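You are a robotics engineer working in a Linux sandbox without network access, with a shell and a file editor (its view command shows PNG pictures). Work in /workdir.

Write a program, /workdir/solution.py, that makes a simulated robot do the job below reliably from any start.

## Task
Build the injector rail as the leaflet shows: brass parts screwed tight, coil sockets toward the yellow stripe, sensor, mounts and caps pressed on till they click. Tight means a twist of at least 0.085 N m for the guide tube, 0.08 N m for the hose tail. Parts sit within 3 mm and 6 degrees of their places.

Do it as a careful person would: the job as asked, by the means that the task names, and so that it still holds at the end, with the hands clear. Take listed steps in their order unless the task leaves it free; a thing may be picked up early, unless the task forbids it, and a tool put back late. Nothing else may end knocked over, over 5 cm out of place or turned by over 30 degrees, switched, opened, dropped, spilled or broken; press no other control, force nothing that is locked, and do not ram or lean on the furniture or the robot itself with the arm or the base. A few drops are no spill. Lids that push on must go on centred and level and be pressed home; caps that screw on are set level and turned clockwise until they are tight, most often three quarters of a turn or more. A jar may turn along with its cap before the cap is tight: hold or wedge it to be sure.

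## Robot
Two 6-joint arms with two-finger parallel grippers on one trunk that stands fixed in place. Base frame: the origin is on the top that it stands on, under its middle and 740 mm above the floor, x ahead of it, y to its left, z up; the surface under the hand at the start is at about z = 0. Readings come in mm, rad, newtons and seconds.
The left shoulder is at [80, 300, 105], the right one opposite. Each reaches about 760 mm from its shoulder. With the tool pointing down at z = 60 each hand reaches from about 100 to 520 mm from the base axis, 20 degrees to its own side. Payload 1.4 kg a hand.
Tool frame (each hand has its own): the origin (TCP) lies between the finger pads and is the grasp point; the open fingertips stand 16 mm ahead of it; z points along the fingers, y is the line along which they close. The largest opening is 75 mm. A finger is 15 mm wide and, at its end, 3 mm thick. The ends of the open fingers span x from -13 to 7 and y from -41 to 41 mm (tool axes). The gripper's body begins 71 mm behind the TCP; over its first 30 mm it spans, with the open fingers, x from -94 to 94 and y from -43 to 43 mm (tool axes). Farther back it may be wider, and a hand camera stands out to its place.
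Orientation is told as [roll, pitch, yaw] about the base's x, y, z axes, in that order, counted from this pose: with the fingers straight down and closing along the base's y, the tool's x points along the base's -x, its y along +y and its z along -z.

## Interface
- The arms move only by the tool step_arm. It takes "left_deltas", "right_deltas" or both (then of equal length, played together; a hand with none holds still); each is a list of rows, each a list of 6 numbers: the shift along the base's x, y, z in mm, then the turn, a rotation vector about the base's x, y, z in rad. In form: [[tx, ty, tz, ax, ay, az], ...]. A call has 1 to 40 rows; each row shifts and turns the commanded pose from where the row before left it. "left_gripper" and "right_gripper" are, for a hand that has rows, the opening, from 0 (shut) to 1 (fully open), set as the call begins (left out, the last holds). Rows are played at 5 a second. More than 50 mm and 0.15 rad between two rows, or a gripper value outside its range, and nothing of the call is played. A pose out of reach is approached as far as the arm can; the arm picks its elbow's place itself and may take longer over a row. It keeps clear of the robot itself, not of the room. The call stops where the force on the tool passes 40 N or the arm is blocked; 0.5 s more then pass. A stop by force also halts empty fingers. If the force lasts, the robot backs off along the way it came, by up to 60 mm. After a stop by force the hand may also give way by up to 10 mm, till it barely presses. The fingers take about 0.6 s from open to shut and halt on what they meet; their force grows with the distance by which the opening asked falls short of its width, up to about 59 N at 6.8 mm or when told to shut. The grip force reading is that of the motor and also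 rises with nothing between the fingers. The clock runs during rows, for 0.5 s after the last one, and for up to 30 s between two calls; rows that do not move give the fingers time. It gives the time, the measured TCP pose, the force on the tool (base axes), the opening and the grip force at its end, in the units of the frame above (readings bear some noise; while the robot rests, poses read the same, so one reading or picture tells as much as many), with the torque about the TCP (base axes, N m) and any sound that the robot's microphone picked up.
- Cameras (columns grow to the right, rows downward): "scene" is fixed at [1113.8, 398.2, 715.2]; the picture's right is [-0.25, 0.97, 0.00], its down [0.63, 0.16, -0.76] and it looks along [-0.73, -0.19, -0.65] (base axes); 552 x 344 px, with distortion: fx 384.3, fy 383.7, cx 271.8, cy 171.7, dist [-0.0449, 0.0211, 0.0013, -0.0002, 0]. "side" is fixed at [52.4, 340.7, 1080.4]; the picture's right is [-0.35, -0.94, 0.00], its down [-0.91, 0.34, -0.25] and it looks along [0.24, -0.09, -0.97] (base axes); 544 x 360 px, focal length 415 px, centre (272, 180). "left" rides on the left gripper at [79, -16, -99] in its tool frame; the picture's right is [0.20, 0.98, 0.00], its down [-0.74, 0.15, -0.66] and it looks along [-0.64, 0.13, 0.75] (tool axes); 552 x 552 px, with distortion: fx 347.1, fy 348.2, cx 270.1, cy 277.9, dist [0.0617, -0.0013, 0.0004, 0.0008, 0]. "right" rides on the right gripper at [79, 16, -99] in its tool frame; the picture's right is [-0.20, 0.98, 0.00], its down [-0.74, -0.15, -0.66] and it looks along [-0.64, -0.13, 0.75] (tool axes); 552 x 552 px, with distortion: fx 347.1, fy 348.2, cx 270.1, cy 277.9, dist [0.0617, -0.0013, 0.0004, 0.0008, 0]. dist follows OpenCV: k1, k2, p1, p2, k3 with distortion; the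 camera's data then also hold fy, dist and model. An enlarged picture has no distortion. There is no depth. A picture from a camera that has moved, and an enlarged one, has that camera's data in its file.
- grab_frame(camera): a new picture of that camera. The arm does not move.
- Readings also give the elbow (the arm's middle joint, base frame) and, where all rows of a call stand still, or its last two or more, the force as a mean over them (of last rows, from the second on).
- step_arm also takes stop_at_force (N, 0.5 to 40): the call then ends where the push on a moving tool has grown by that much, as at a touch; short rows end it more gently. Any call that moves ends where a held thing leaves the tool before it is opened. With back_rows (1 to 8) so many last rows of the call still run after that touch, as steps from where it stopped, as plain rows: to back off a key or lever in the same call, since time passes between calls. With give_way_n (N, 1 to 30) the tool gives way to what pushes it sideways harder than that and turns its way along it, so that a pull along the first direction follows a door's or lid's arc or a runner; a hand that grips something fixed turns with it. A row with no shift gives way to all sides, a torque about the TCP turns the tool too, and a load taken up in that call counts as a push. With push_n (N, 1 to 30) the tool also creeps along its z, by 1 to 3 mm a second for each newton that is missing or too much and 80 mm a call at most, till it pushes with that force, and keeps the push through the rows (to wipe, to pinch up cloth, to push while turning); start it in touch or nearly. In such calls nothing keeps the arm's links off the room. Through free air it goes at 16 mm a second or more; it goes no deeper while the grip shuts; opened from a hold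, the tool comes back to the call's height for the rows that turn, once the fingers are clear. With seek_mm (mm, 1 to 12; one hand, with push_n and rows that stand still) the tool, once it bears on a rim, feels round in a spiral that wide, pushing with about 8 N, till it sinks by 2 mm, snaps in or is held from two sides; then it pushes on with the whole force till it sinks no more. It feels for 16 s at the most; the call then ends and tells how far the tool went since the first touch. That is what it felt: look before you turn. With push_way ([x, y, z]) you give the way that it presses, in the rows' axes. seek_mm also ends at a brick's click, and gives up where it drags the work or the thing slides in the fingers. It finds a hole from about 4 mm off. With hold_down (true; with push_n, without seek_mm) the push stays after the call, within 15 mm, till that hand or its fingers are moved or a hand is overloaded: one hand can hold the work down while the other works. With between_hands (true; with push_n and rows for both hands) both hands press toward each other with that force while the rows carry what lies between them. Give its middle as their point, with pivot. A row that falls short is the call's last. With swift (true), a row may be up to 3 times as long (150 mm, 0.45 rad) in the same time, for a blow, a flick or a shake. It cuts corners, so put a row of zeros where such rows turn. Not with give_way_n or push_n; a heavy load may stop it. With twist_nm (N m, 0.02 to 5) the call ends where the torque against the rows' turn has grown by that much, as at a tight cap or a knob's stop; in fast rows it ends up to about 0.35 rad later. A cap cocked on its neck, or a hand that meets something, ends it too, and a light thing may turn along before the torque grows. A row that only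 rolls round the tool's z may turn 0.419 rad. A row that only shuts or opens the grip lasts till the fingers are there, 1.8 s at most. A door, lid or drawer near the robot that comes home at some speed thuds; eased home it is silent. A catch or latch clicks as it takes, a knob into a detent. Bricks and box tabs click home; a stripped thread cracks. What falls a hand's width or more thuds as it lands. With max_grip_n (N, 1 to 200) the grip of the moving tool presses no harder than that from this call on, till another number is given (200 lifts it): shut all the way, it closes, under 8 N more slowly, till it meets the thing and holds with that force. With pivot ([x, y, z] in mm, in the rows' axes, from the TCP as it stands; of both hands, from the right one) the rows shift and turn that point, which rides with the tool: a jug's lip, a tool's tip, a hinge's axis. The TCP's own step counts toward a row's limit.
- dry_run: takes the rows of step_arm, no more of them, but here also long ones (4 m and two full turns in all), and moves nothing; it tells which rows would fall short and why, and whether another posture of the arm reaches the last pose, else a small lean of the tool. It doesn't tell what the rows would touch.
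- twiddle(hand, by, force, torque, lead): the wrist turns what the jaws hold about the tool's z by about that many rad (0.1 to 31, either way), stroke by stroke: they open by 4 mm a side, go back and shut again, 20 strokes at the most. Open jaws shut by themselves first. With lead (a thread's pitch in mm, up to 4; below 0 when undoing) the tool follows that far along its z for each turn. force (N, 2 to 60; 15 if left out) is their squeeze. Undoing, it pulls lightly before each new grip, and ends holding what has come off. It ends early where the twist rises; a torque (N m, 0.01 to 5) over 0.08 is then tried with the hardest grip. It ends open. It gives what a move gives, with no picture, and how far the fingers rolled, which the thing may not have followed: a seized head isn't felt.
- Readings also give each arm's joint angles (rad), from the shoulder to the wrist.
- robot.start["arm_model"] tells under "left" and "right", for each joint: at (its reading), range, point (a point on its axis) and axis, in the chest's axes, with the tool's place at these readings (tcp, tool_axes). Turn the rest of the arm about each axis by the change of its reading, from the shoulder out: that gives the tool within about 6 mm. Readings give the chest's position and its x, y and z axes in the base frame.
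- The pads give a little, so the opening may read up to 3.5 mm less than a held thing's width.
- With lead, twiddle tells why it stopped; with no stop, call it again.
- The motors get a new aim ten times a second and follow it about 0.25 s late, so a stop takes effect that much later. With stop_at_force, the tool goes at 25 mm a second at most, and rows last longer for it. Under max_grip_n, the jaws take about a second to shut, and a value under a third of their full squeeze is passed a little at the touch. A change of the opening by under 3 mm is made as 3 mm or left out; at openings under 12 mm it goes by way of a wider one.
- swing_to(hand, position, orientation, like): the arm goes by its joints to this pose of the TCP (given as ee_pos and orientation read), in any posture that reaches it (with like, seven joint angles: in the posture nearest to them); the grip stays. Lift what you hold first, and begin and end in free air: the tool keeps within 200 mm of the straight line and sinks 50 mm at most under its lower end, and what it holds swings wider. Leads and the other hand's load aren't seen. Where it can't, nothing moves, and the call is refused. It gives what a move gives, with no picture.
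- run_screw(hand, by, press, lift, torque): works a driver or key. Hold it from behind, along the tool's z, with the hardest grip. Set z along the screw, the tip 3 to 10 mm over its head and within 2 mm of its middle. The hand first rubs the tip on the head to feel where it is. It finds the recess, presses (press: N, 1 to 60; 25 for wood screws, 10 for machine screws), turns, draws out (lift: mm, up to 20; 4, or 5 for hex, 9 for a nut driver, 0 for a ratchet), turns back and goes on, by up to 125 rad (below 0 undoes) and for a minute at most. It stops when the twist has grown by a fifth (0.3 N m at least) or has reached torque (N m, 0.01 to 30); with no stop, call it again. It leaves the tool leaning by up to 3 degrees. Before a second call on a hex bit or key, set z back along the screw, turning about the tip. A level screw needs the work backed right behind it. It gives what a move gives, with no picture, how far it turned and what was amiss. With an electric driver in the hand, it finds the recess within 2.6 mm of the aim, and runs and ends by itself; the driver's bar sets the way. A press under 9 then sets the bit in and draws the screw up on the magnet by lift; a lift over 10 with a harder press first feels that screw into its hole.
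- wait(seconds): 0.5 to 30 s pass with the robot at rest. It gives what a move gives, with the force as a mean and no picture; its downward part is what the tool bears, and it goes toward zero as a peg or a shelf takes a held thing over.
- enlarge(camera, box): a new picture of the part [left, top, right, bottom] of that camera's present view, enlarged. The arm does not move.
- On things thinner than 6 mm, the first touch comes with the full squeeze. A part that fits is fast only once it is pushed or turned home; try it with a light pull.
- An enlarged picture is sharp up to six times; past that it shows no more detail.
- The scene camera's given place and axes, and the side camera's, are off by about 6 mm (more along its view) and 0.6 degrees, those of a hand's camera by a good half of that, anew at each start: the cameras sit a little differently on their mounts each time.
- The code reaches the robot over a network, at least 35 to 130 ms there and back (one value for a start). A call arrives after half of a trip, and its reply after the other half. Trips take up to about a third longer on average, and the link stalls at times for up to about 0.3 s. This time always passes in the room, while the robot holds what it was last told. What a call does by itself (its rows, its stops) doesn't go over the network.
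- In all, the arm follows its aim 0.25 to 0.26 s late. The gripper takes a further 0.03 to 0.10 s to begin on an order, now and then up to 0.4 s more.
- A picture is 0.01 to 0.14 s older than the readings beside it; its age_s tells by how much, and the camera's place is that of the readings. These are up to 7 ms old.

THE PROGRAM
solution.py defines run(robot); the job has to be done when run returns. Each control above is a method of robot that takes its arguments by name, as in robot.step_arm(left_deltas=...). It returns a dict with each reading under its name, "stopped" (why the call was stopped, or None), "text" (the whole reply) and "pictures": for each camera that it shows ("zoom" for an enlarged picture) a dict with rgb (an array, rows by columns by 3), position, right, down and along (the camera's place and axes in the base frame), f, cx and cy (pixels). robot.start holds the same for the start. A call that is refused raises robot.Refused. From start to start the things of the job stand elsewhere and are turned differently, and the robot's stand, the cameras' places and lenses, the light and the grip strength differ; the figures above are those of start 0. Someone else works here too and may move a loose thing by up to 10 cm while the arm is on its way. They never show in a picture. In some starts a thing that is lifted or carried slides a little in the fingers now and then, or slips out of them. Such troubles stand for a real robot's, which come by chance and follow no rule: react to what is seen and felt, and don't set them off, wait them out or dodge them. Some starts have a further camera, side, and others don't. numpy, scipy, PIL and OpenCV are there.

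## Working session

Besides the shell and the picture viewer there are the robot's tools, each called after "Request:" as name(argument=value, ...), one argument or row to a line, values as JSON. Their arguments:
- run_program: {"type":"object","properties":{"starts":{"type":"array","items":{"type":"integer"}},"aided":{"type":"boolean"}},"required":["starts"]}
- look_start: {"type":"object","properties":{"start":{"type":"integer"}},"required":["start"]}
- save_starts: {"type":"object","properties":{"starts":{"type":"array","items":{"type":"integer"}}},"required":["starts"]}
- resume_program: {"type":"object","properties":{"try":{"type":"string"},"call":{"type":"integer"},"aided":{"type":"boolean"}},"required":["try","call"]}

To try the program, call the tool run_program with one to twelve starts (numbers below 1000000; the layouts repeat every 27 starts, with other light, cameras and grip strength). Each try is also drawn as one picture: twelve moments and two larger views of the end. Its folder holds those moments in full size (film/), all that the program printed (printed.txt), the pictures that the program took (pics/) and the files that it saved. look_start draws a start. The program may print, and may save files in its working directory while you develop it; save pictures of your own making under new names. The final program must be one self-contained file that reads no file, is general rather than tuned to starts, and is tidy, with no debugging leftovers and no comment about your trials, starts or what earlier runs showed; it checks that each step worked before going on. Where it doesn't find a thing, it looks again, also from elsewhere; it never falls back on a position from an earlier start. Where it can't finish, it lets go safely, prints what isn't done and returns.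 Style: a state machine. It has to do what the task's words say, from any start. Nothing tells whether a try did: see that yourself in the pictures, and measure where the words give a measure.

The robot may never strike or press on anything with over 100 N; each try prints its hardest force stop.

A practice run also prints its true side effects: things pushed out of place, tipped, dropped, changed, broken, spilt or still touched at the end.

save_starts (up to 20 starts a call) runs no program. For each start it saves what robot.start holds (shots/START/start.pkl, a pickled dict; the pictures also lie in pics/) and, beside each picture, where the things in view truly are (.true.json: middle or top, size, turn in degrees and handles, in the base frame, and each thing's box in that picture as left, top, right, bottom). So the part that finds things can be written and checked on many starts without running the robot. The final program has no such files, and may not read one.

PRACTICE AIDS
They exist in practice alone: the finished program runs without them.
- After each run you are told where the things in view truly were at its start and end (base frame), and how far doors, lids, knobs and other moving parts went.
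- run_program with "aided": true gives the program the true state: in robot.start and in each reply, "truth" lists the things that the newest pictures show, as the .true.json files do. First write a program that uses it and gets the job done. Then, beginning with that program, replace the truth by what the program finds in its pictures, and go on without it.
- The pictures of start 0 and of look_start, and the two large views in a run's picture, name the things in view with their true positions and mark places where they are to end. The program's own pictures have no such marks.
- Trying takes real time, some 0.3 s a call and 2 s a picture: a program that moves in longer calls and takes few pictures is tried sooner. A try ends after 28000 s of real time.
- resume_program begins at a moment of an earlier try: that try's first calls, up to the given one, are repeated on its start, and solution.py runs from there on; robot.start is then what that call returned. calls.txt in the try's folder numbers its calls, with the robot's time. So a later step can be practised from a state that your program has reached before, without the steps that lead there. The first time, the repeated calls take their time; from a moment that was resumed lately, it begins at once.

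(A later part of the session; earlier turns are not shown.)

```bash
cd /workdir && cat src/j_job.py
```

```text
# ------------------------------------------------------------------- the job

MOST_EFFORT = 60
THREAD = 8 * math.pi
TIGHT_TWIST = 0.1
PROOF_TURN = 30 * DEG
PRESS_FORCES = (5, 11, 17, 23, 28, 30)
LEANS = np.array([0, 10, 20, 28, 36]) * DEG


def widest_sweep(yaws):
    """The first yaw and the span of the longest unbroken run in some yaws that go clockwise in steps of 5 degrees."""
    runs = itertools.groupby(enumerate(yaws), lambda pair: round(pair[1] / 5 / DEG + pair[0]) % 72)
    run = max((list(run) for _, run in runs), key=len)
    return run[0][1], (len(run) - 1) * 5 * DEG


class Job:
    """The state machine. Each state is a method that returns the next state."""

    def __init__(self, robot):
        self.robot, self.calibration = robot, Calibration(robot.start)
        self.arms = [Arm(robot, hand, self.calibration) for hand in HANDS]
        self.bench = Bench(self.calibration, self.arms)
        self.eyes = Eyes(self.bench)
        self.slot = self.part = self.planner = self.move = self.held = self.aimed = self.taken_at = self.hover = None
        self.offset, self.slant, self.reviews, self.mishaps = np.eye(4), pose(DOWN), 0, []

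    def run(self):
        state = self.start
        while state:
            try:
                state = state()
            except Exception as trouble:
                print("Trouble:", trouble)
                state = {self.put_back: self.back_off, self.back_off: self.get_bearings, self.finish: None}.get(
                    state, self.put_back)

    # Helpers

    def use(self, arm):
        for other in self.arms:
            if other is not arm and not other.parked:
                self.eyes.travel(other, park_posture(other.hand))
                other.parked = True
        self.arm = arm or self.arm
        return arm

    def spend(self, effort):
        """Counts the work on the present slot, so that it can't go on for ever."""
        self.slot.effort += effort
        if self.slot.effort > MOST_EFFORT:
            raise Trouble("too many attempts at the " + self.slot.kind.name)

    def wake(self, arm):
        """Gets an arm ready that has not worked yet, and takes in what it sees."""
        arm.awake, bench, first = True, self.bench, not self.calibration.x.any()
        views = self.eyes.survey(self.use(arm))
        if first and not find_rail(views, self.calibration):
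            arm.follow([arm.q, park_posture(arm.hand)])
            arm.parked = True
            return
        if first:
            bench.find_leaflet(views)
        else:
            for view in sorted(views, key=lambda view: -rail_marks_shown(view, self.calibration)):
                sight_rail(view, self.calibration)
        views += self.eyes.calibrate(arm)
        if first or bench.leaflet is None:
            bench.find_leaflet(views)
        if first or arm.calibrated:
            bench.update([bench.prepare(view) for view in views])

    def inspect(self, point):
        """Looks at a place from near by, with the arm that suits best. Gives whether that could be done."""
        for arm in sorted(self.arms, key=lambda arm: norm(arm.shoulder - point) - 200 * (arm is self.arm)):
            if arm.calibrated and self.eyes.go_to_see(self.use(arm), point, self.slot.viewpoints):
                self.bench.update([self.eyes.look(arm)[0]])
                return True
        return False

    def has_lead(self):
        return any(part.kind is self.slot.kind and part.score > 0.42 and part.setbacks < 2 for part in self.bench.parts)

    def clicked(self):
        return any(arm.snapped for arm in self.arms)

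    def carry(self, T):
        self.eyes.travel(self.arm, self.arm.solve(T, 0), load=load_balls(self.part.kind, self.held))
        self.must_hold()

    def must_hold(self):
        if abs(self.arm.width + 1 - grip_width(self.part.kind, self.move.grasp.held)) > 4:
            raise Trouble("the %s is not held as it should be" % self.part.kind.name)

    def measure_hold(self, view=None):
        """Looks at how the part sits in the fingers. Gives how far that is from the plan, in mm and degrees."""
        held = self.eyes.held_part(self.arm, self.part.kind, self.held, view)
        self.held = self.held if held is None else held
        return norm((self.held - self.move.held)[:3, 3]), angle(self.held[:3, 2], self.move.held[:3, 2]) / DEG

    def tool_for(self, height=0.0):
        """The tool's pose that brings the held part to some height over its target."""
        spin = 0 if self.part.kind is COIL else heading(inv(self.held) @ self.move.held)
        return inv(self.offset) @ shift(z=height) @ self.move.target @ inv(self.held @ pose(rz(spin)))

    def foot(self):
        return (self.offset @ self.arm.pose @ self.held)[:3, 3]

    def sink(self):
        """Lowers the held part with a light push for as long as it goes down. Gives the height of its foot."""
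        height = self.foot()[2]
        for count in range(7):
            self.arm.push(3, rows=7)
            self.must_hold()
            before, height = height, self.foot()[2]
            if height < self.slot.rest or count and before - height < 0.6:
                break
        return height

    def correct_offset(self, others=()):
        """Looks at the rail, to learn what error the calibration has left in this posture. Gives the view."""
        view, rail = self.eyes.look(self.arm, others)
        if rail is not None:
            self.offset = inv(rail.pose) @ inv(view.camera)
        return view

    def over(self, yaw, z):
        """The pose of a tool that stands over the slot at some height, and then leans about its fingers."""
        return pose(rz(yaw), apply(inv(self.offset), (*self.slot.pose[:2, 3], z))) @ self.slant

    def postures_over(self, arm, z, width):
        """The yaws at which a tool can stand over the slot, as {yaw: posture}, clockwise in order."""
        space = Space(arm, self.bench.blocks(arm, [self.slot]), width)
        postures = {yaw: arm.solve(self.over(yaw, z), 0.1) for yaw in np.arange(0, 360, 5) * DEG
                    if not self.bench.is_barred(self.over(yaw, z))}
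        free = [(yaw, q) for yaw, q in postures.items() if q is not None and space.room(q) > 0.5
                and arm.solve(self.over(yaw, z + 30), 0.02) is not None]
        return dict(sorted(free, key=lambda pair: -pair[1][5]))

    def free_yaws(self, z, width, merit=bool):
        """Chooses the arm for the part in the slot, and the least lean whose yaws merit a 1. Gives the postures."""
        options, reach, self.offset = [], shift(z=-PAD if width else -16), np.eye(4)
        arms = sorted((arm for arm in self.arms if arm.calibrated),
                      key=lambda arm: (self.slot.worked_by.count(arm) // 2, arm is not self.arm))
        for lean, arm in itertools.product(LEANS, arms):
            self.slant = reach @ pose(ry(-lean) @ DOWN) @ reach
            postures = self.postures_over(arm, z, width)
            if postures:
                options.append((-merit(list(postures)), arm, self.slant, postures))
                if options[-1][0] <= -1:
                    break
        if not options:
            raise Trouble("no room over the " + self.slot.kind.name)
        _, arm, self.slant, postures = cheapest(options)
        self.slot.worked_by.append(self.use(arm))
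        return postures

    def permits(self, arm, T, out=np.eye(4)):
        """Whether the robot lets an arm into a pose and out of it by some shift. If not, the pose is barred."""
        postures = [arm.solve(T, 0), arm.solve(out @ T, 0)]
        if all(guard_room(q, arm.hand) >= 60 or arm.is_allowed(q) for q in postures):
            return True
        self.bench.barred_poses.append(T)
        return False

    def come_down(self, yaw, z, width):
        arm = self.arm
        if not self.permits(arm, self.over(yaw, z), shift(z=30)):
            raise Trouble("the arm may not go over the " + self.slot.kind.name)
        self.eyes.travel(arm, arm.solve(self.over(yaw, z + 30), 0), width)
        arm.settle(self.over(yaw, z + 30), 2.0, tries=2)
        self.correct_offset()
        arm.slide(self.over(yaw, z + 22), 8)
        arm.slide(self.over(yaw, z), 8)
        if arm.settle(self.over(yaw, z), 1.0, tries=3) > 3 and arm.settle(self.over(yaw, z), 1.5, tries=4) > 5:
            raise Trouble("the hand didn't get to the " + self.slot.kind.name)

    def arc(self, first, last, z):
        yaws = np.linspace(first, last, math.ceil(abs(last - first) / 0.135) + 2)[1:]
        return [self.arm.aim_at(self.over(yaw, z)) for yaw in yaws]

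    def stroke(self, first, sweep, z, width, pushing=False, **options):
        """Grips the part in the slot, turns it clockwise, lets go and turns back. Gives the turn and any stop."""
        arm = self.arm
        arm.settle(self.over(first, z), 1.0, tries=3)
        arm.grip(0)
        if arm.width < 2 * self.slot.kind.radius - 5:
            raise Trouble("the fingers missed the " + self.slot.kind.name)
        aims = self.arc(first, first - sweep, z)
        stopped = arm.push(2, aims, **options) if pushing else arm.play(aims, **options)
        turned = sweep / 2 + wrap(first - sweep / 2 - heading(arm.pose[:3, :3] @ DOWN))
        arm.grip(width)
        arm.play(self.arc(first - turned, first, z))
        return turned, stopped

    # States

    def start(self):
        for arm in self.arms:
            arm.follow([arm.q, np.array([arm.q[0], -0.1, 1.45, 1.45, 0, 0])], 0)
        self.arms[1].follow([self.arms[1].q, park_posture("right")])
        self.arms[1].parked = True
        return self.get_bearings

    def get_bearings(self):
        if any(arm.calibrated for arm in self.arms):
            return self.choose_slot
        asleep = [arm for arm in self.arms if not arm.awake]
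        if not asleep:
            print("The rail was not found.")
            return self.finish
        self.wake(asleep[0])
        return self.get_bearings

    def choose_slot(self):
        for self.slot in self.bench.slots:
            slot = self.slot
            if not slot.done and slot.effort <= MOST_EFFORT and (slot.needs is None or slot.needs.done):
                return self.check if slot.filled else self.find
        return self.review if self.reviews < 1 else self.finish

    def find(self):
        while self.mishaps:
            self.inspect(self.mishaps.pop())
        parts = [part for part in self.bench.parts if part.kind is self.slot.kind and part.setbacks < 4]
        if not parts:
            return self.search
        self.spend(0.3)
        part = max(parts, key=lambda part: 3 * min(part.score, 0.5) - part.setbacks - norm(part.centre) / 2000)
        part.setbacks += 1
        if not self.inspect(part.centre):
            part.setbacks += 2
            return self.find
        part = next((other for other in self.bench.parts if other.kind is part.kind and overlap(other, part)), part)
        self.part = self.eyes.loose_part(self.arm, part)
        if self.part is None:
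            self.bench.dismissed.append(part)
            return self.find
        return self.find if part.kind is COIL and self.part.clarity < CLEAR and part.setbacks < 2 else self.plan

    def search(self):
        self.spend(5)
        bench, kind = self.bench, self.slot.kind
        bench.parts = [part for part in bench.parts if part.kind.paint != kind.paint]
        bench.fallen.add(kind)
        self.slot.searches += 1
        if self.slot.searches % 2 == 0:
            return self.comb
        if self.slot.searches > 1:
            bench.dismissed = bench.dismissed[1::2]
        for arm in sorted(self.arms, key=lambda arm: arm is not self.arm):
            if not arm.awake:
                self.wake(arm)
            elif arm.calibrated:
                bench.update([bench.prepare(view) for view in self.eyes.survey(self.use(arm))])
            if self.has_lead():
                return self.find
        for part in in_holder(kind):
            bench.enter(part)
        return self.find

    def comb(self):
        spots = self.slot.unseen or self.bench.lookouts()
        while spots and not self.has_lead():
            spots.sort(key=lambda spot: -norm(spot - self.arm.pose[:3, 3]))
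            self.inspect(spots.pop())
        self.slot.unseen = spots
        return self.find

    def plan(self):
        self.spend(0.5)
        ready = [arm for arm in self.arms if arm.calibrated]
        groups = [ready] + [self.arms] * any(not arm.awake for arm in self.arms)
        for daring, group in itertools.product((False, True), groups):
            self.planner = Planner(self.bench, group, self.part, self.slot, daring)
            self.move = self.planner.next_move()
            if self.move:
                return self.approach
        return self.draw_nearer

    def draw_nearer(self):
        part, nudge = self.part, self.planner.nudge()
        if nudge is None:
            part.setbacks += 1
            raise Trouble("no way to take the " + part.kind.name)
        arm, T, way = nudge
        part.setbacks, hover = 0, shift(z=RAKE_HOVER) @ T
        if not arm.awake:
            self.wake(arm)
            return self.find
        if not (self.permits(arm, T, shift(z=RAKE_HOVER)) and self.permits(arm, T, shift(*way))):
            return self.plan
        self.spend(3)
        self.bench.failed_poses.append(T)
        self.eyes.travel(self.use(arm), arm.solve(hover, 0), 0)
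        arm.settle(hover, 2.0, tries=3)
        arm.slide(shift(z=6) @ T, 6)
        arm.settle(shift(z=6) @ T, 1.5, tries=3)
        arm.push(2, rows=6)
        arm.play(between(arm.command, shift(*way @ arm.base[:3, :3]) @ arm.command, 4, 1))
        self.bench.forget(part)
        self.bench.enter(Part(part.kind, part.stance, shift(*way) @ part.place))
        self.bench.fallen.add(part.kind)
        arm.rise(PICK_HOVER)
        return self.find

    def approach(self):
        arm, grasp, part = self.move.arm, self.move.grasp, self.part
        if not arm.awake:
            self.wake(arm)
            part.setbacks = 0
            return self.find
        self.aimed, out = part.place @ grasp.tool, shift(*PICK_HOVER * part.place[:3, :3] @ grasp.way)
        if not (self.permits(arm, self.aimed, out) and self.permits(arm, self.move.goal)):
            return self.plan
        self.eyes.travel(self.use(arm), arm.solve(out @ self.aimed, 0), self.move.opening)
        self.part = self.eyes.loose_part(arm, part)
        if self.part is None:
            self.bench.failed_poses.append(self.aimed)
            return self.find if self.inspect(part.centre) else self.search
        place = self.part.place if directed(part.kind, part.stance) else pose(part.place[:3, :3], self.part.place[:3, 3])
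        if (self.part.stance != part.stance or abs(heading(inv(part.place) @ place)) > 20 * DEG
                or not self.planner.still_suits(self.move, place)):
            return self.plan
        self.aimed = self.taken_at = place @ grasp.tool
        self.hover = out @ self.taken_at
        return self.pick

    def pick(self):
        arm, T = self.arm, self.taken_at
        near = T @ small(0.75 * gap(T, self.hover))
        arm.slide(near)
        arm.settle(near, 2.0, tries=2)
        arm.slide(T, 8)
        if arm.settle(T, 1.0, tries=3) > 3 and arm.settle(T, 1.5, tries=4) > 6:
            raise Trouble("the hand didn't get to the " + self.part.kind.name)
        self.held, self.offset = centred(self.part.kind, inv(arm.pose) @ self.part.pose), np.eye(4)
        arm.grip(0)
        self.bench.forget(self.part)
        self.must_hold()
        arm.slide(self.hover, 10)
        if arm.pose[2, 3] < T[2, 3] + 10:
            raise Trouble("what the fingers hold doesn't come loose")
        self.must_hold()
        self.measure_hold()
        return self.aim

    def aim(self):
        move = self.planner.amend(self.move, self.held)
        if move is None:
            raise Trouble("the %s sits badly in the fingers" % self.part.kind.name)
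        self.move, self.aimed = move, move.goal
        return self.align if move.into else self.set_down

    def set_down(self):
        arm, move, self.offset = self.arm, self.move, np.eye(4)
        self.carry(self.tool_for(PICK_HOVER))
        mm, degrees = self.measure_hold()
        if mm > 2.5 or degrees > 3:
            self.spend(1)
            return self.aim
        arm.slide(self.tool_for(6), 10)
        arm.slide(self.tool_for(), 3)
        arm.settle(self.tool_for(), 1.0, tries=2)
        arm.grip(release_width(self.part.kind, move))
        self.bench.enter(move.result)
        self.part, self.held, self.aimed = move.result, None, None
        arm.rise(PICK_HOVER)
        return self.plan if move.grasp.way is UP else self.find

    def align(self):
        arm, slot, kind = self.arm, self.slot, self.slot.kind
        entry = slot.entry - slot.pose[2, 3]
        self.carry(self.tool_for(entry + 2 * SEAT_HOVER + 4))
        arm.slide(self.tool_for(entry + SEAT_HOVER), 6)
        for _ in range(4):
            self.must_hold()
            view = self.correct_offset([(kind.model, arm.pose @ self.held)])
            mm, degrees = self.measure_hold(None if kind is COIL else view)
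            if mm > 5 or degrees > 6:
                self.spend(1)
                arm.rise(15)
                return self.aim
            miss = norm(self.foot()[:2] - slot.pose[:2, 3])
            arm.slide(self.tool_for(entry + SEAT_HOVER - 3), 4)
            arm.settle(self.tool_for(entry + SEAT_HOVER - 3), 0.5, self.held[:3, 3], 5)
            if miss < 2.5:
                break
        self.must_hold()
        return self.insert

    def insert(self):
        arm, slot = self.arm, self.slot
        for each in self.arms:
            each.snapped = False
        if self.sink() > slot.rest + 1.3:
            arm.push(6, rows=3, seek_mm=4)
            if self.sink() > slot.rest + 1.3 + slot.misses + 2 * (slot.fastening == "screw") and not arm.snapped:
                arm.rise(slot.entry + SEAT_HOVER - self.foot()[2])
                slot.misses += 1
                self.spend(4)
                return self.align
        slot.filled, slot.fast, slot.seen = True, arm.snapped, shift(z=slot.rest - slot.pose[2, 3]) @ slot.pose
        return self.let_go

    def let_go(self):
        arm = self.arm
        arm.slide(arm.pose, 5)
        arm.grip(grip_width(self.slot.kind, self.held) + LET_GO)
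        self.held = self.aimed = None
        arm.rise(45)
        return self.check

    def check(self):
        slot = self.slot
        self.spend(1)
        seen = self.eyes.seated_part(self.arm, slot) if norm(self.arm.pose[:3, 3] - slot.pose[:3, 3]) < 120 else None
        for _ in range(2):
            if seen is None and self.inspect(slot.pose[:3, 3] + 10 * UP):
                seen = self.eyes.seated_part(self.arm, slot)
        if seen is None:
            slot.filled = False
            self.bench.fallen.add(slot.kind)
            raise Trouble("the %s is not in its place" % slot.kind.name)
        slot.seen, d = seen, gap(slot.pose, seen)
        if slot.fastening == "screw" and not (slot.fast and d[2] < 2):
            return self.screw
        if slot.fastening == "press" and not (slot.fast and d[2] < 3):
            return self.press
        if slot.kind is COIL and abs(d[5]) > 2.5 * DEG:
            return self.turn_coil
        slot.done = True
        return self.choose_slot

    def screw(self):
        slot, kind = self.slot, self.slot.kind
        self.spend(5)
        width, z = 2 * kind.radius + 11, slot.pose[2, 3] + kind.grips[-1] + PAD + 3
        first, sweep = widest_sweep(list(self.free_yaws(z, width, lambda yaws: widest_sweep(yaws)[1] / 1.2)))
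        left = THREAD + 0.3
        self.come_down(first, z, width)
        for count in range(math.ceil(THREAD / max(sweep, 1.0)) + 6):
            turned, stopped = self.stroke(first, min(sweep, left), z, width, count == 0, twist_nm=TIGHT_TWIST)
            left -= turned
            if stopped or left < 0.2:
                before = self.eyes.seated_part(self.arm, slot)
                self.stroke(first, PROOF_TURN, z, width)
                after = self.eyes.seated_part(self.arm, slot)
                slot.fast = (before is not None and after is not None
                             and abs(wrap(6 * (heading(after) - heading(before)))) < 6 * 12 * DEG)
                if slot.fast:
                    break
                left = max(left - PROOF_TURN, 1.6)
        self.arm.rise(40)
        return self.check

    def press(self):
        slot = self.slot
        self.spend(5)
        z = slot.seen[2, 3] + slot.kind.length + 16 + 4
        postures = self.free_yaws(z, 0)
        arm = self.arm
        self.come_down(min(postures, key=lambda yaw: abs(postures[yaw][5]) + abs(postures[yaw][5] - arm.q[5])), z, 0)
        for force in PRESS_FORCES:
            if self.clicked() or arm.push(force, rows=4):
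                break
        slot.firm_presses += arm.reading[arm.hand + "_contact_force"][2] > 24
        slot.fast = self.clicked() or slot.firm_presses > 2
        arm.rise(35)
        return self.check

    def turn_coil(self):
        slot = self.slot
        self.spend(3)
        width, z = 2 * COIL.radius + LET_GO, slot.seen[2, 3] + COIL.grips[-1] + PAD
        error = wrap(heading(slot.seen) - heading(slot.pose))
        postures = self.free_yaws(z, width, lambda yaws: np.abs(np.cos(np.array(yaws) - error)).max() + 0.1)
        yaw = min(postures, key=lambda yaw: abs(math.sin(yaw - error)) + 0.01 * abs(postures[yaw][5]))
        self.come_down(yaw, z, width)
        self.arm.grip(0)
        error += wrap(yaw - heading(self.arm.pose[:3, :3] @ DOWN))
        self.arm.play(self.arc(yaw, yaw - error, z))
        self.arm.grip(width)
        self.arm.rise(45)
        return self.check

    def put_back(self):
        arm = self.arm
        if self.slot is not None:
            self.slot.effort += 2
        if self.aimed is not None:
            self.bench.failed_poses.append(self.aimed)
        if self.held is not None:
            self.bench.fallen.add(self.part.kind)
            if arm.width > 4:
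                if norm((arm.pose - self.taken_at)[:3, 3]) > PICK_HOVER + 15:
                    arm.rise(20)
                    self.eyes.travel(arm, arm.solve(self.hover, 0), load=load_balls(self.part.kind, self.held))
                arm.slide(self.taken_at, 6)
        return self.back_off

    def back_off(self):
        arm = self.arm
        if self.held is not None:
            self.bench.enter(self.part)
            self.mishaps.append(arm.pose[:3, 3] * [1, 1, 0])
        self.held = self.aimed = None
        if arm.reading[arm.hand + "_gripper_force"] > 5 and arm.width > 4:
            arm.grip(min(arm.width + 12, FULL_WIDTH))
        if self.hover is not None and norm((arm.pose - self.taken_at)[:3, 3]) < PICK_HOVER - 10:
            arm.slide(self.hover, 10)
        elif arm.pose[2, 3] < 130:
            arm.rise(35)
        return self.get_bearings

    def review(self):
        self.reviews += 1
        for slot in self.bench.slots:
            if slot.done and slot.kind is COIL:
                slot.done, slot.effort = False, MOST_EFFORT / 2
        return self.choose_slot

    def finish(self):
        for slot in self.bench.slots:
            if not slot.done:
                print("Not done: the %s at %+d mm along the rail" % (slot.kind.name, slot.pose[1, 3]))
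        self.use(None)


def run(robot):
    Job(robot).run()
```

```bash
cd /workdir && cat src/g_bench.py src/i_eyes.py
```

```text
# --------------------------------------------------------------------- bench

BENCH_HALF_WIDTH, BENCH_DEPTH = 520.0, (-350.0, 450.0)
FLOORS = {"brass": 0.1, "blue": 0.12, "green": 0.1, "orange": 0.04, "black": 0.25, "steel": 0.012}
LEAST_SCORE = {"brass": 0.4, "blue": 0.4, "green": 0.35, "orange": 0.35, "black": 0.45, "steel": 0.3}


class Bench:
    """What is known to be where, in the rail's frame."""

    def __init__(self, calibration, arms):
        self.calibration, self.arms = calibration, arms
        self.slots, self.parts, self.leaflet = assembly(), [], None
        self.failed_poses, self.barred_poses, self.dismissed, self.fallen = [], [], [], set()

    def is_barred(self, T):
        return any(likeness(T, other) > 0.7 for other in self.barred_poses)

    def fitted(self, without=()):
        return [(slot.kind.model, slot.seen) for slot in self.slots if slot.filled and slot not in without]

    def fixtures(self, without=()):
        return [(RAIL, np.eye(4)), (HOLDER, np.eye(4)), *self.fitted(without)]

    def robot_blocks(self):
        stand = self.calibration.stand()
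        uprights = MAST + [(*arm_base(hand)[:2], 48, 140) for hand in HANDS]
        return [block(stand, (x, x), (y, y), (0, top), radius) for x, y, radius, top in uprights]

    def parked_balls(self, arm):
        q = park_posture(arm.hand)
        balls = np.concatenate([link_balls(q, arm.hand), [(*apply(forward(q, arm.hand), (-20, 0, -70)), 110)]])
        return np.column_stack([apply(arm.base, balls[:, :3]), balls[:, 3]])

    def tall_blocks(self, arm):
        """The robot with its other arm parked, the leaflet and the neighbours' benches."""
        blocks = self.robot_blocks()
        for other in self.arms:
            if other is not arm:
                blocks += [pillar(x, y, r, z + r, z - r) for x, y, z, r in self.parked_balls(other)]
        if self.leaflet is None:
            blocks.append(block(np.eye(4), (170, 500), (-330, 330), (0, 280)))
        else:
            blocks.append(block(self.leaflet @ pose(ry(28 * DEG)), (2, 18), (-214, 214), (0, 305)))
            blocks.append(block(self.leaflet, (90, 200), (-150, 150), (0, 160)))
        for side in (1, -1):
            beyond = sorted((side * BENCH_HALF_WIDTH, side * 1200))
            blocks += [block(np.eye(4), (-150, 0), beyond, (0, 90)), block(np.eye(4), (0, 500), beyond, (0, 290))]
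        return blocks

    def blocks(self, arm, without=()):
        things = self.fixtures(without) + [(part.kind.model, part.pose) for part in self.parts if part not in without]
        return self.tall_blocks(arm) + [b for model, T in things for b in blocks_of(model, T)]

    def prepare(self, view):
        """Gives a view its camera's pose, and marks where it shows the open table."""
        view.camera = self.calibration.camera(view)
        things = [(RAIL, np.eye(4)), *self.fitted()] + ([] if self.leaflet is None else [(LEAFLET, self.leaflet)])
        solids = [apply(T, corners) for model, T in things for corners in model.corners]
        for T, half, radius in self.robot_blocks():
            solids.append(apply(inv(T), rod("", radius, -half[2], half[2], sides=12)[1]))
        view.open = view.valid & ~view.cover(solids, inv(view.camera), round(view.f / 170))
        return view

    def find_leaflet(self, views):
        self.leaflet = None
        place = Plan([self.prepare(view) for view in views]).leaflet()
        if place is not None:
            steps = itertools.product(range(-8, 17, 3), range(-48, 49, 3), np.arange(-3, 4, 1.5) * DEG)
            self.leaflet = max((place @ flat(*step) for step in steps), key=lambda T: leaflet_fit(views, T)) @ shift(-4)

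    def guises(self, paint):
        """The kinds and stances in which loose parts of some paint may still be found."""
        return [(kind, stance) for kind in KINDS for stance in kind.stances
                if kind.paint == paint and (stance not in kind.rare or kind in self.fallen)
                and any(slot.kind is kind and not slot.filled for slot in self.slots)]

    def within_reach(self, point):
        behind_leaflet = self.leaflet is not None and abs(apply(inv(self.leaflet), point) - (260, 0, 0)).max() < 215
        return (abs(point[1]) < BENCH_HALF_WIDTH - 15 and BENCH_DEPTH[0] < point[0] < BENCH_DEPTH[1] and not behind_leaflet
                and apply(inv(self.calibration.stand()), point)[0] > -50
                and min(norm(point - arm.shoulder) for arm in self.arms) < 820)

    def lookouts(self):
        """Places all over the bench, so that close views of them show all of it."""
        points = np.array([(x, y, 10.0) for x in range(-260, 401, 150) for y in range(-425, 426, 170)])
        room = distances(self.tall_blocks(self.arms[0]), points)
        return [point for point in points[room > 10] if self.within_reach(point)]

    def detect(self, views):
        """The parts that some views show."""
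        plan, found = Plan(views), []
        for paint, floor in FLOORS.items():
            points = [np.array([x, y, 0.0]) for x, y in plan.peaks(paint, floor)] if self.guises(paint) else []
            points = [point for point in points if self.within_reach(point) and not (
                paint in ("steel", "black") and distances(blocks_of(HOLDER, np.eye(4)), point[None])[0] < 5)]
            free = (point for point in points
                    if all(norm(part.centre[:2] - point[:2]) > part.kind.radius + 11 for part in found))
            for point in itertools.islice(free, 45):
                part = identify(views, point, self.guises(paint))
                if part and part.score > LEAST_SCORE[paint] and not any(overlap(part, other) for other in found):
                    found.append(part)
        return found

    def update(self, views):
        """Takes in what some views show: parts that have come, moved or gone. Nearer views count for more."""
        found = self.detect(views)
        for known in list(self.parts):
            guises = [guise for guise in self.guises(known.kind.paint) if guise[0] is known.kind]
            if not guises:
                self.forget(known)
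            elif not any(part.kind is known.kind and overlap(known, part) for part in found):
                again = identify(views, known.place[:3, 3], guises)
                if again and again.score < 0.45 * known.score and again.seen_from < known.seen_from + 130:
                    self.forget(known)
        for part in found:
            if all(part.seen_from < known.seen_from + 130 if part.kind is known.kind else part.score > known.score
                   for known in self.parts if overlap(known, part)):
                self.enter(part)

    def enter(self, part):
        """Notes a part in place of those that were thought to be there."""
        mistakes = sum(other.kind is part.kind and norm(other.centre - part.centre) < 16 for other in self.dismissed)
        part.setbacks = max(part.setbacks, 2 * mistakes)
        for known in self.parts:
            if overlap(known, part):
                self.forget(known)
                part.setbacks = max(part.setbacks, known.setbacks * (known.kind is part.kind))
        self.parts.append(part)

    def forget(self, part):
        self.parts = [other for other in self.parts if other is not part]

    def free_spots(self, arms, toward, without):
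        """A few places on the table with room around them, in easy reach of some arms, the best first."""
        points = np.array([(x, y, 2.0) for x in range(-240, 241, 20) for y in range(-420, 421, 20)])
        plates = [block(arm.base @ shift(*arm_base(arm.hand)[:2]), (-40, 40), (-105, 105), (0, 4)) for arm in self.arms]
        room = distances(self.blocks(arms[0], without), points)
        score = np.minimum(room, 85) - np.linalg.norm(points[:, :2] - toward[:2], axis=1) / 14
        score -= np.maximum(150 - distances(self.tall_blocks(arms[0]), points + 140 * UP), 0) * 0.5
        score[(room < 35) | (distances(plates, points) < 30)] = -np.inf
        for arm in arms:
            reach = np.linalg.norm(points[:, :2] - arm.shoulder[:2], axis=1)
            score -= np.maximum(np.abs(reach - 310) - 70, 0) * 0.7
        spots = []
        while len(spots) < 7 and score.max() > -100:
            spots.append(points[score.argmax(), :2])
            score[np.linalg.norm(points[:, :2] - spots[-1], axis=1) < 75] = -np.inf
        return spots


def overlap(a, b):
    """Whether two parts would stand in each other's room."""
    if norm(a.centre[:2] - b.centre[:2]) > 55:
        return False
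    a, b = sorted((a, b), key=lambda part: part.kind.length)
    room = distances(blocks_of(b.kind.model, b.pose), np.array([(*a.centre[:2], b.centre[2])]))[0]
    return room < a.kind.radius + (3 if a.kind is PLUNGER and b.kind is not PLUNGER else -3)


# ------------------------------------------------------------------- looking

BLANKET = block(np.eye(4), (-900, 900), (-900, 900), (0, 30))
SURVEY_SWINGS = {"left": np.arange(-1.0, 1.9, 0.4), "right": np.arange(1.0, -1.1, -0.4)}
HELD_SPREAD = spread((1.0, 0.5, 0.8), (0.7, 1.5, 1.0))
SLIPPED_SPREAD = spread((4.0, 0.7, 5.0), (1.0, 12.0, 2.0))


def survey_posture(hand, swing):
    return np.array([swing, -0.1, 1.45, 1.45, -0.45 * SIDE[hand], 1.57 * SIDE[hand]])


def park_posture(hand):
    return np.array([0.5 * SIDE[hand], -0.6, 1.9, 1.45, 0, 0])


class Eyes:
    """Takes the hand cameras where they can see, and measures things in their pictures."""

    def __init__(self, bench):
        self.bench, self.calibration = bench, bench.calibration

    def try_travel(self, arm, q, width=None, load=()):
        space = Space(arm, self.bench.blocks(arm) + [BLANKET], max(arm.width, width or 0), load)
        route = None if q is None else space.route(arm.q, q)
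        if route:
            arm.parked = False
            arm.follow(route, width)
        return bool(route)

    def travel(self, arm, q, width=None, load=()):
        if not self.try_travel(arm, q, width, load):
            raise Trouble("no clear way for the arm")

    def view(self, arm, picture, masked=True):
        view = View(picture, arm.hand, arm.read_q, arm.width, arm.table)
        if masked:
            view.hide_hand(self.calibration.mount(arm.hand), 4)
        view.camera = self.calibration.camera(view)
        return view

    def zoom(self, arm, point, span, masked=True):
        """An enlarged view of a ball around a point."""
        lens = arm.robot.start["pictures"][arm.hand]
        place = apply(inv(arm.pose @ self.calibration.mount(arm.hand)), point)
        size = np.array(lens["rgb"].shape[1::-1])
        half = int(np.clip(span * lens["f"] / place[2], size[0] / 11, size.min() / 2))
        centre = np.clip(place[:2] / place[2] * lens["f"] + [lens["cx"], lens["cy"]], half, size - half).astype(int)
        return self.view(arm, arm.picture([int(x) for x in (*(centre - half), *(centre + half))]), masked)

    def look(self, arm, others=()):
        """A view of the bench, and the rail's fit in it if it shows. others: (model, pose) of more things."""
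        view = self.view(arm, arm.picture())
        things = [(model, inv(view.camera) @ T) for model, T in [*self.bench.fitted(), *others]]
        fit = sight_rail(view, self.calibration, things)
        return self.bench.prepare(view), fit

    def viewpoints(self, arm, point, ranges):
        """Postures that show a point in the free half of the picture: (posture, angle from above, range)."""
        blocks, mount = self.bench.blocks(arm), self.calibration.mount(arm.hand)
        space, tall = Space(arm, blocks + [BLANKET], arm.width), self.bench.tall_blocks(arm)
        out = math.atan2(*(point - arm.shoulder)[1::-1])
        for tilt, lean, roll, distance in itertools.product((-20, -5, 10, 25, 40), (0, 22, -22, 44, -44),
                                                            (0, 35, -35, 70, -70, 105, -105), ranges):
            R = rz(out) @ ry(-tilt * DEG) @ rx(lean * DEG) @ rz(roll * DEG) @ DOWN
            ray = R @ mount[:3, :3] @ [0, -0.33, 0.944]
            q = arm.solve(pose(R, point - ray * distance - R @ mount[:3, 3]), 0.08) if ray[2] < -0.5 else None
            sight = point - np.outer(np.arange(30, distance, 20), ray)
            if q is not None and distances(tall, sight).min() > 15 and space.room(q) > 18:
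                yield q, math.acos(-ray[2]), distance

    def go_to_see(self, arm, point, used):
        """Takes the camera near a point, a little aslant from above, unlike the postures in a list; adds to that."""
        def cost(option):
            q, slant, distance = option
            sameness = sum(max(0.0, 1 - norm(q - other)) for other in used)
            return abs(slant - 32 * DEG) * 4 + distance / 120 + norm(q - arm.q) / 2 + sameness * 6
        for ranges in ((210, 270), (340, 420, 500)):
            for q, _, _ in sorted(self.viewpoints(arm, point, ranges), key=cost)[:3]:
                if self.try_travel(arm, q):
                    used.append(q)
                    return True
        return False

    def survey(self, arm):
        """Views of the table all around an arm, from high up."""
        shots, swings = [], SURVEY_SWINGS[arm.hand]
        for swing in swings if abs(arm.q[0] - swings[0]) < abs(arm.q[0] - swings[-1]) else swings[::-1]:
            q = survey_posture(arm.hand, swing)
            if not self.calibration.x.any():
                arm.parked = False
                arm.follow([arm.q, q], 0)
            elif not self.try_travel(arm, q, 0):
                continue
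            shots.append((arm.picture(), arm.read_q, arm.width))
        shots = shots or [(arm.picture(), arm.read_q, arm.width)]
        if arm.table is None:
            arm.table = table_colour([picture for picture, _, _ in shots])
        views = [View(picture, arm.hand, q, width, arm.table) for picture, q, width in shots]
        for view in views:
            view.hide_hand(self.calibration.mount(arm.hand), 6)
        return views

    def calibrate(self, arm, count=9):
        """Looks at the rail from postures that differ much, and from others if it shows too seldom. Gives the views."""
        views, fits = [], 0
        for end, ranges in ((70, (200, 290, 380)), (30, (290, 380)), (10, (250, 330, 420))):
            options = [q for y in (-end, end) for q, _, _ in self.viewpoints(arm, np.array([0, y, 20]), ranges)]
            chosen = [arm.q]
            while options and len(chosen) <= count:
                chosen.append(max(options, key=lambda q: min(norm((q - c) * [1, 1, 1, 1, 1, 0.6]) for c in chosen)))
            todo = chosen[1:]
            while todo:
                q = todo.pop(int(np.argmin([norm(q - arm.q) for q in todo])))
                if self.try_travel(arm, q):
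                    view, fit = self.look(arm)
                    views.append(view)
                    fits += fit is not None
            arm.calibrated = fits >= 4
            if arm.calibrated:
                break
        return views

    def loose_part(self, arm, part):
        """Looks closely at where a part should be, and notes what is there. Gives that if it is of the same kind."""
        view = self.zoom(arm, part.centre, 52)
        others = [(model, inv(view.camera) @ T) for model, T in self.bench.fixtures()]
        found = recognise(view, part, self.bench.guises(part.kind.paint), others)
        self.bench.forget(part)
        if found:
            found.setbacks = part.setbacks
            self.bench.enter(found)
        return found if found and found.kind is part.kind else None

    def held_part(self, arm, kind, held, view=None):
        """Measures a part's pose in the tool's frame, from where it should be; None if it isn't seen there."""
        if view is None:
            view = self.zoom(arm, apply(arm.pose @ held, (0, 0, kind.length / 2)), 36, masked=False)
        view.valid, to_camera, A = view.inside, inv(self.calibration.mount(arm.hand)), adjoint(inv(held))
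        hand = [(Model([("unsure", corners) for corners in hand_solids(grip_width(kind, held))], spacing=500), to_camera)]
        fits = [Fit(view, kind.model, to_camera @ held, A @ covariance @ A.T, reach * view.f / 130, hand)
                for covariance, reach in ((HELD_SPREAD, 2.0), (SLIPPED_SPREAD, 7.0))]
        fit = fits[1] if fits[1].support > fits[0].support + 0.08 else fits[0]
        return inv(to_camera) @ fit.pose if fit.support > 0.35 else None

    def seated_part(self, arm, slot):
        """Measures the pose of the part in a slot from where the hand is; None if it isn't seen there."""
        view, rail = self.look(arm)
        camera = view.camera if rail is None else inv(rail.pose)
        if slot.kind in (COIL, PLUNGER):
            view = self.zoom(arm, apply(slot.pose, (0, 0, 15)), 45)
        things = [(model, inv(camera) @ T) for model, T in self.bench.fixtures([slot])]
        yaws = range(0, 60, 12) if slot.fastening == "screw" else range(-24, 25, 12) if slot.kind is COIL else [0]
        reach = view.f / norm(slot.pose[:3, 3] - camera[:3, 3])
        guesses = [inv(camera) @ slot.pose @ pose(rz(yaw * DEG), (0, 0, z)) for z in range(0, 12, 2) for yaw in yaws]
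        fits = [Fit(view, slot.kind.model, T, spread((0.6, 0.6, 2), (2, 2, 8)), 2 * reach, things)
                for T in sorted(guesses, key=lambda T: agreement(view, slot.kind.model, T, things))[-3:]]
        fit = max(fits, key=lambda fit: fit.support)
        return camera @ fit.pose if fit.support > 0.45 and fit.length > 12 else None
```

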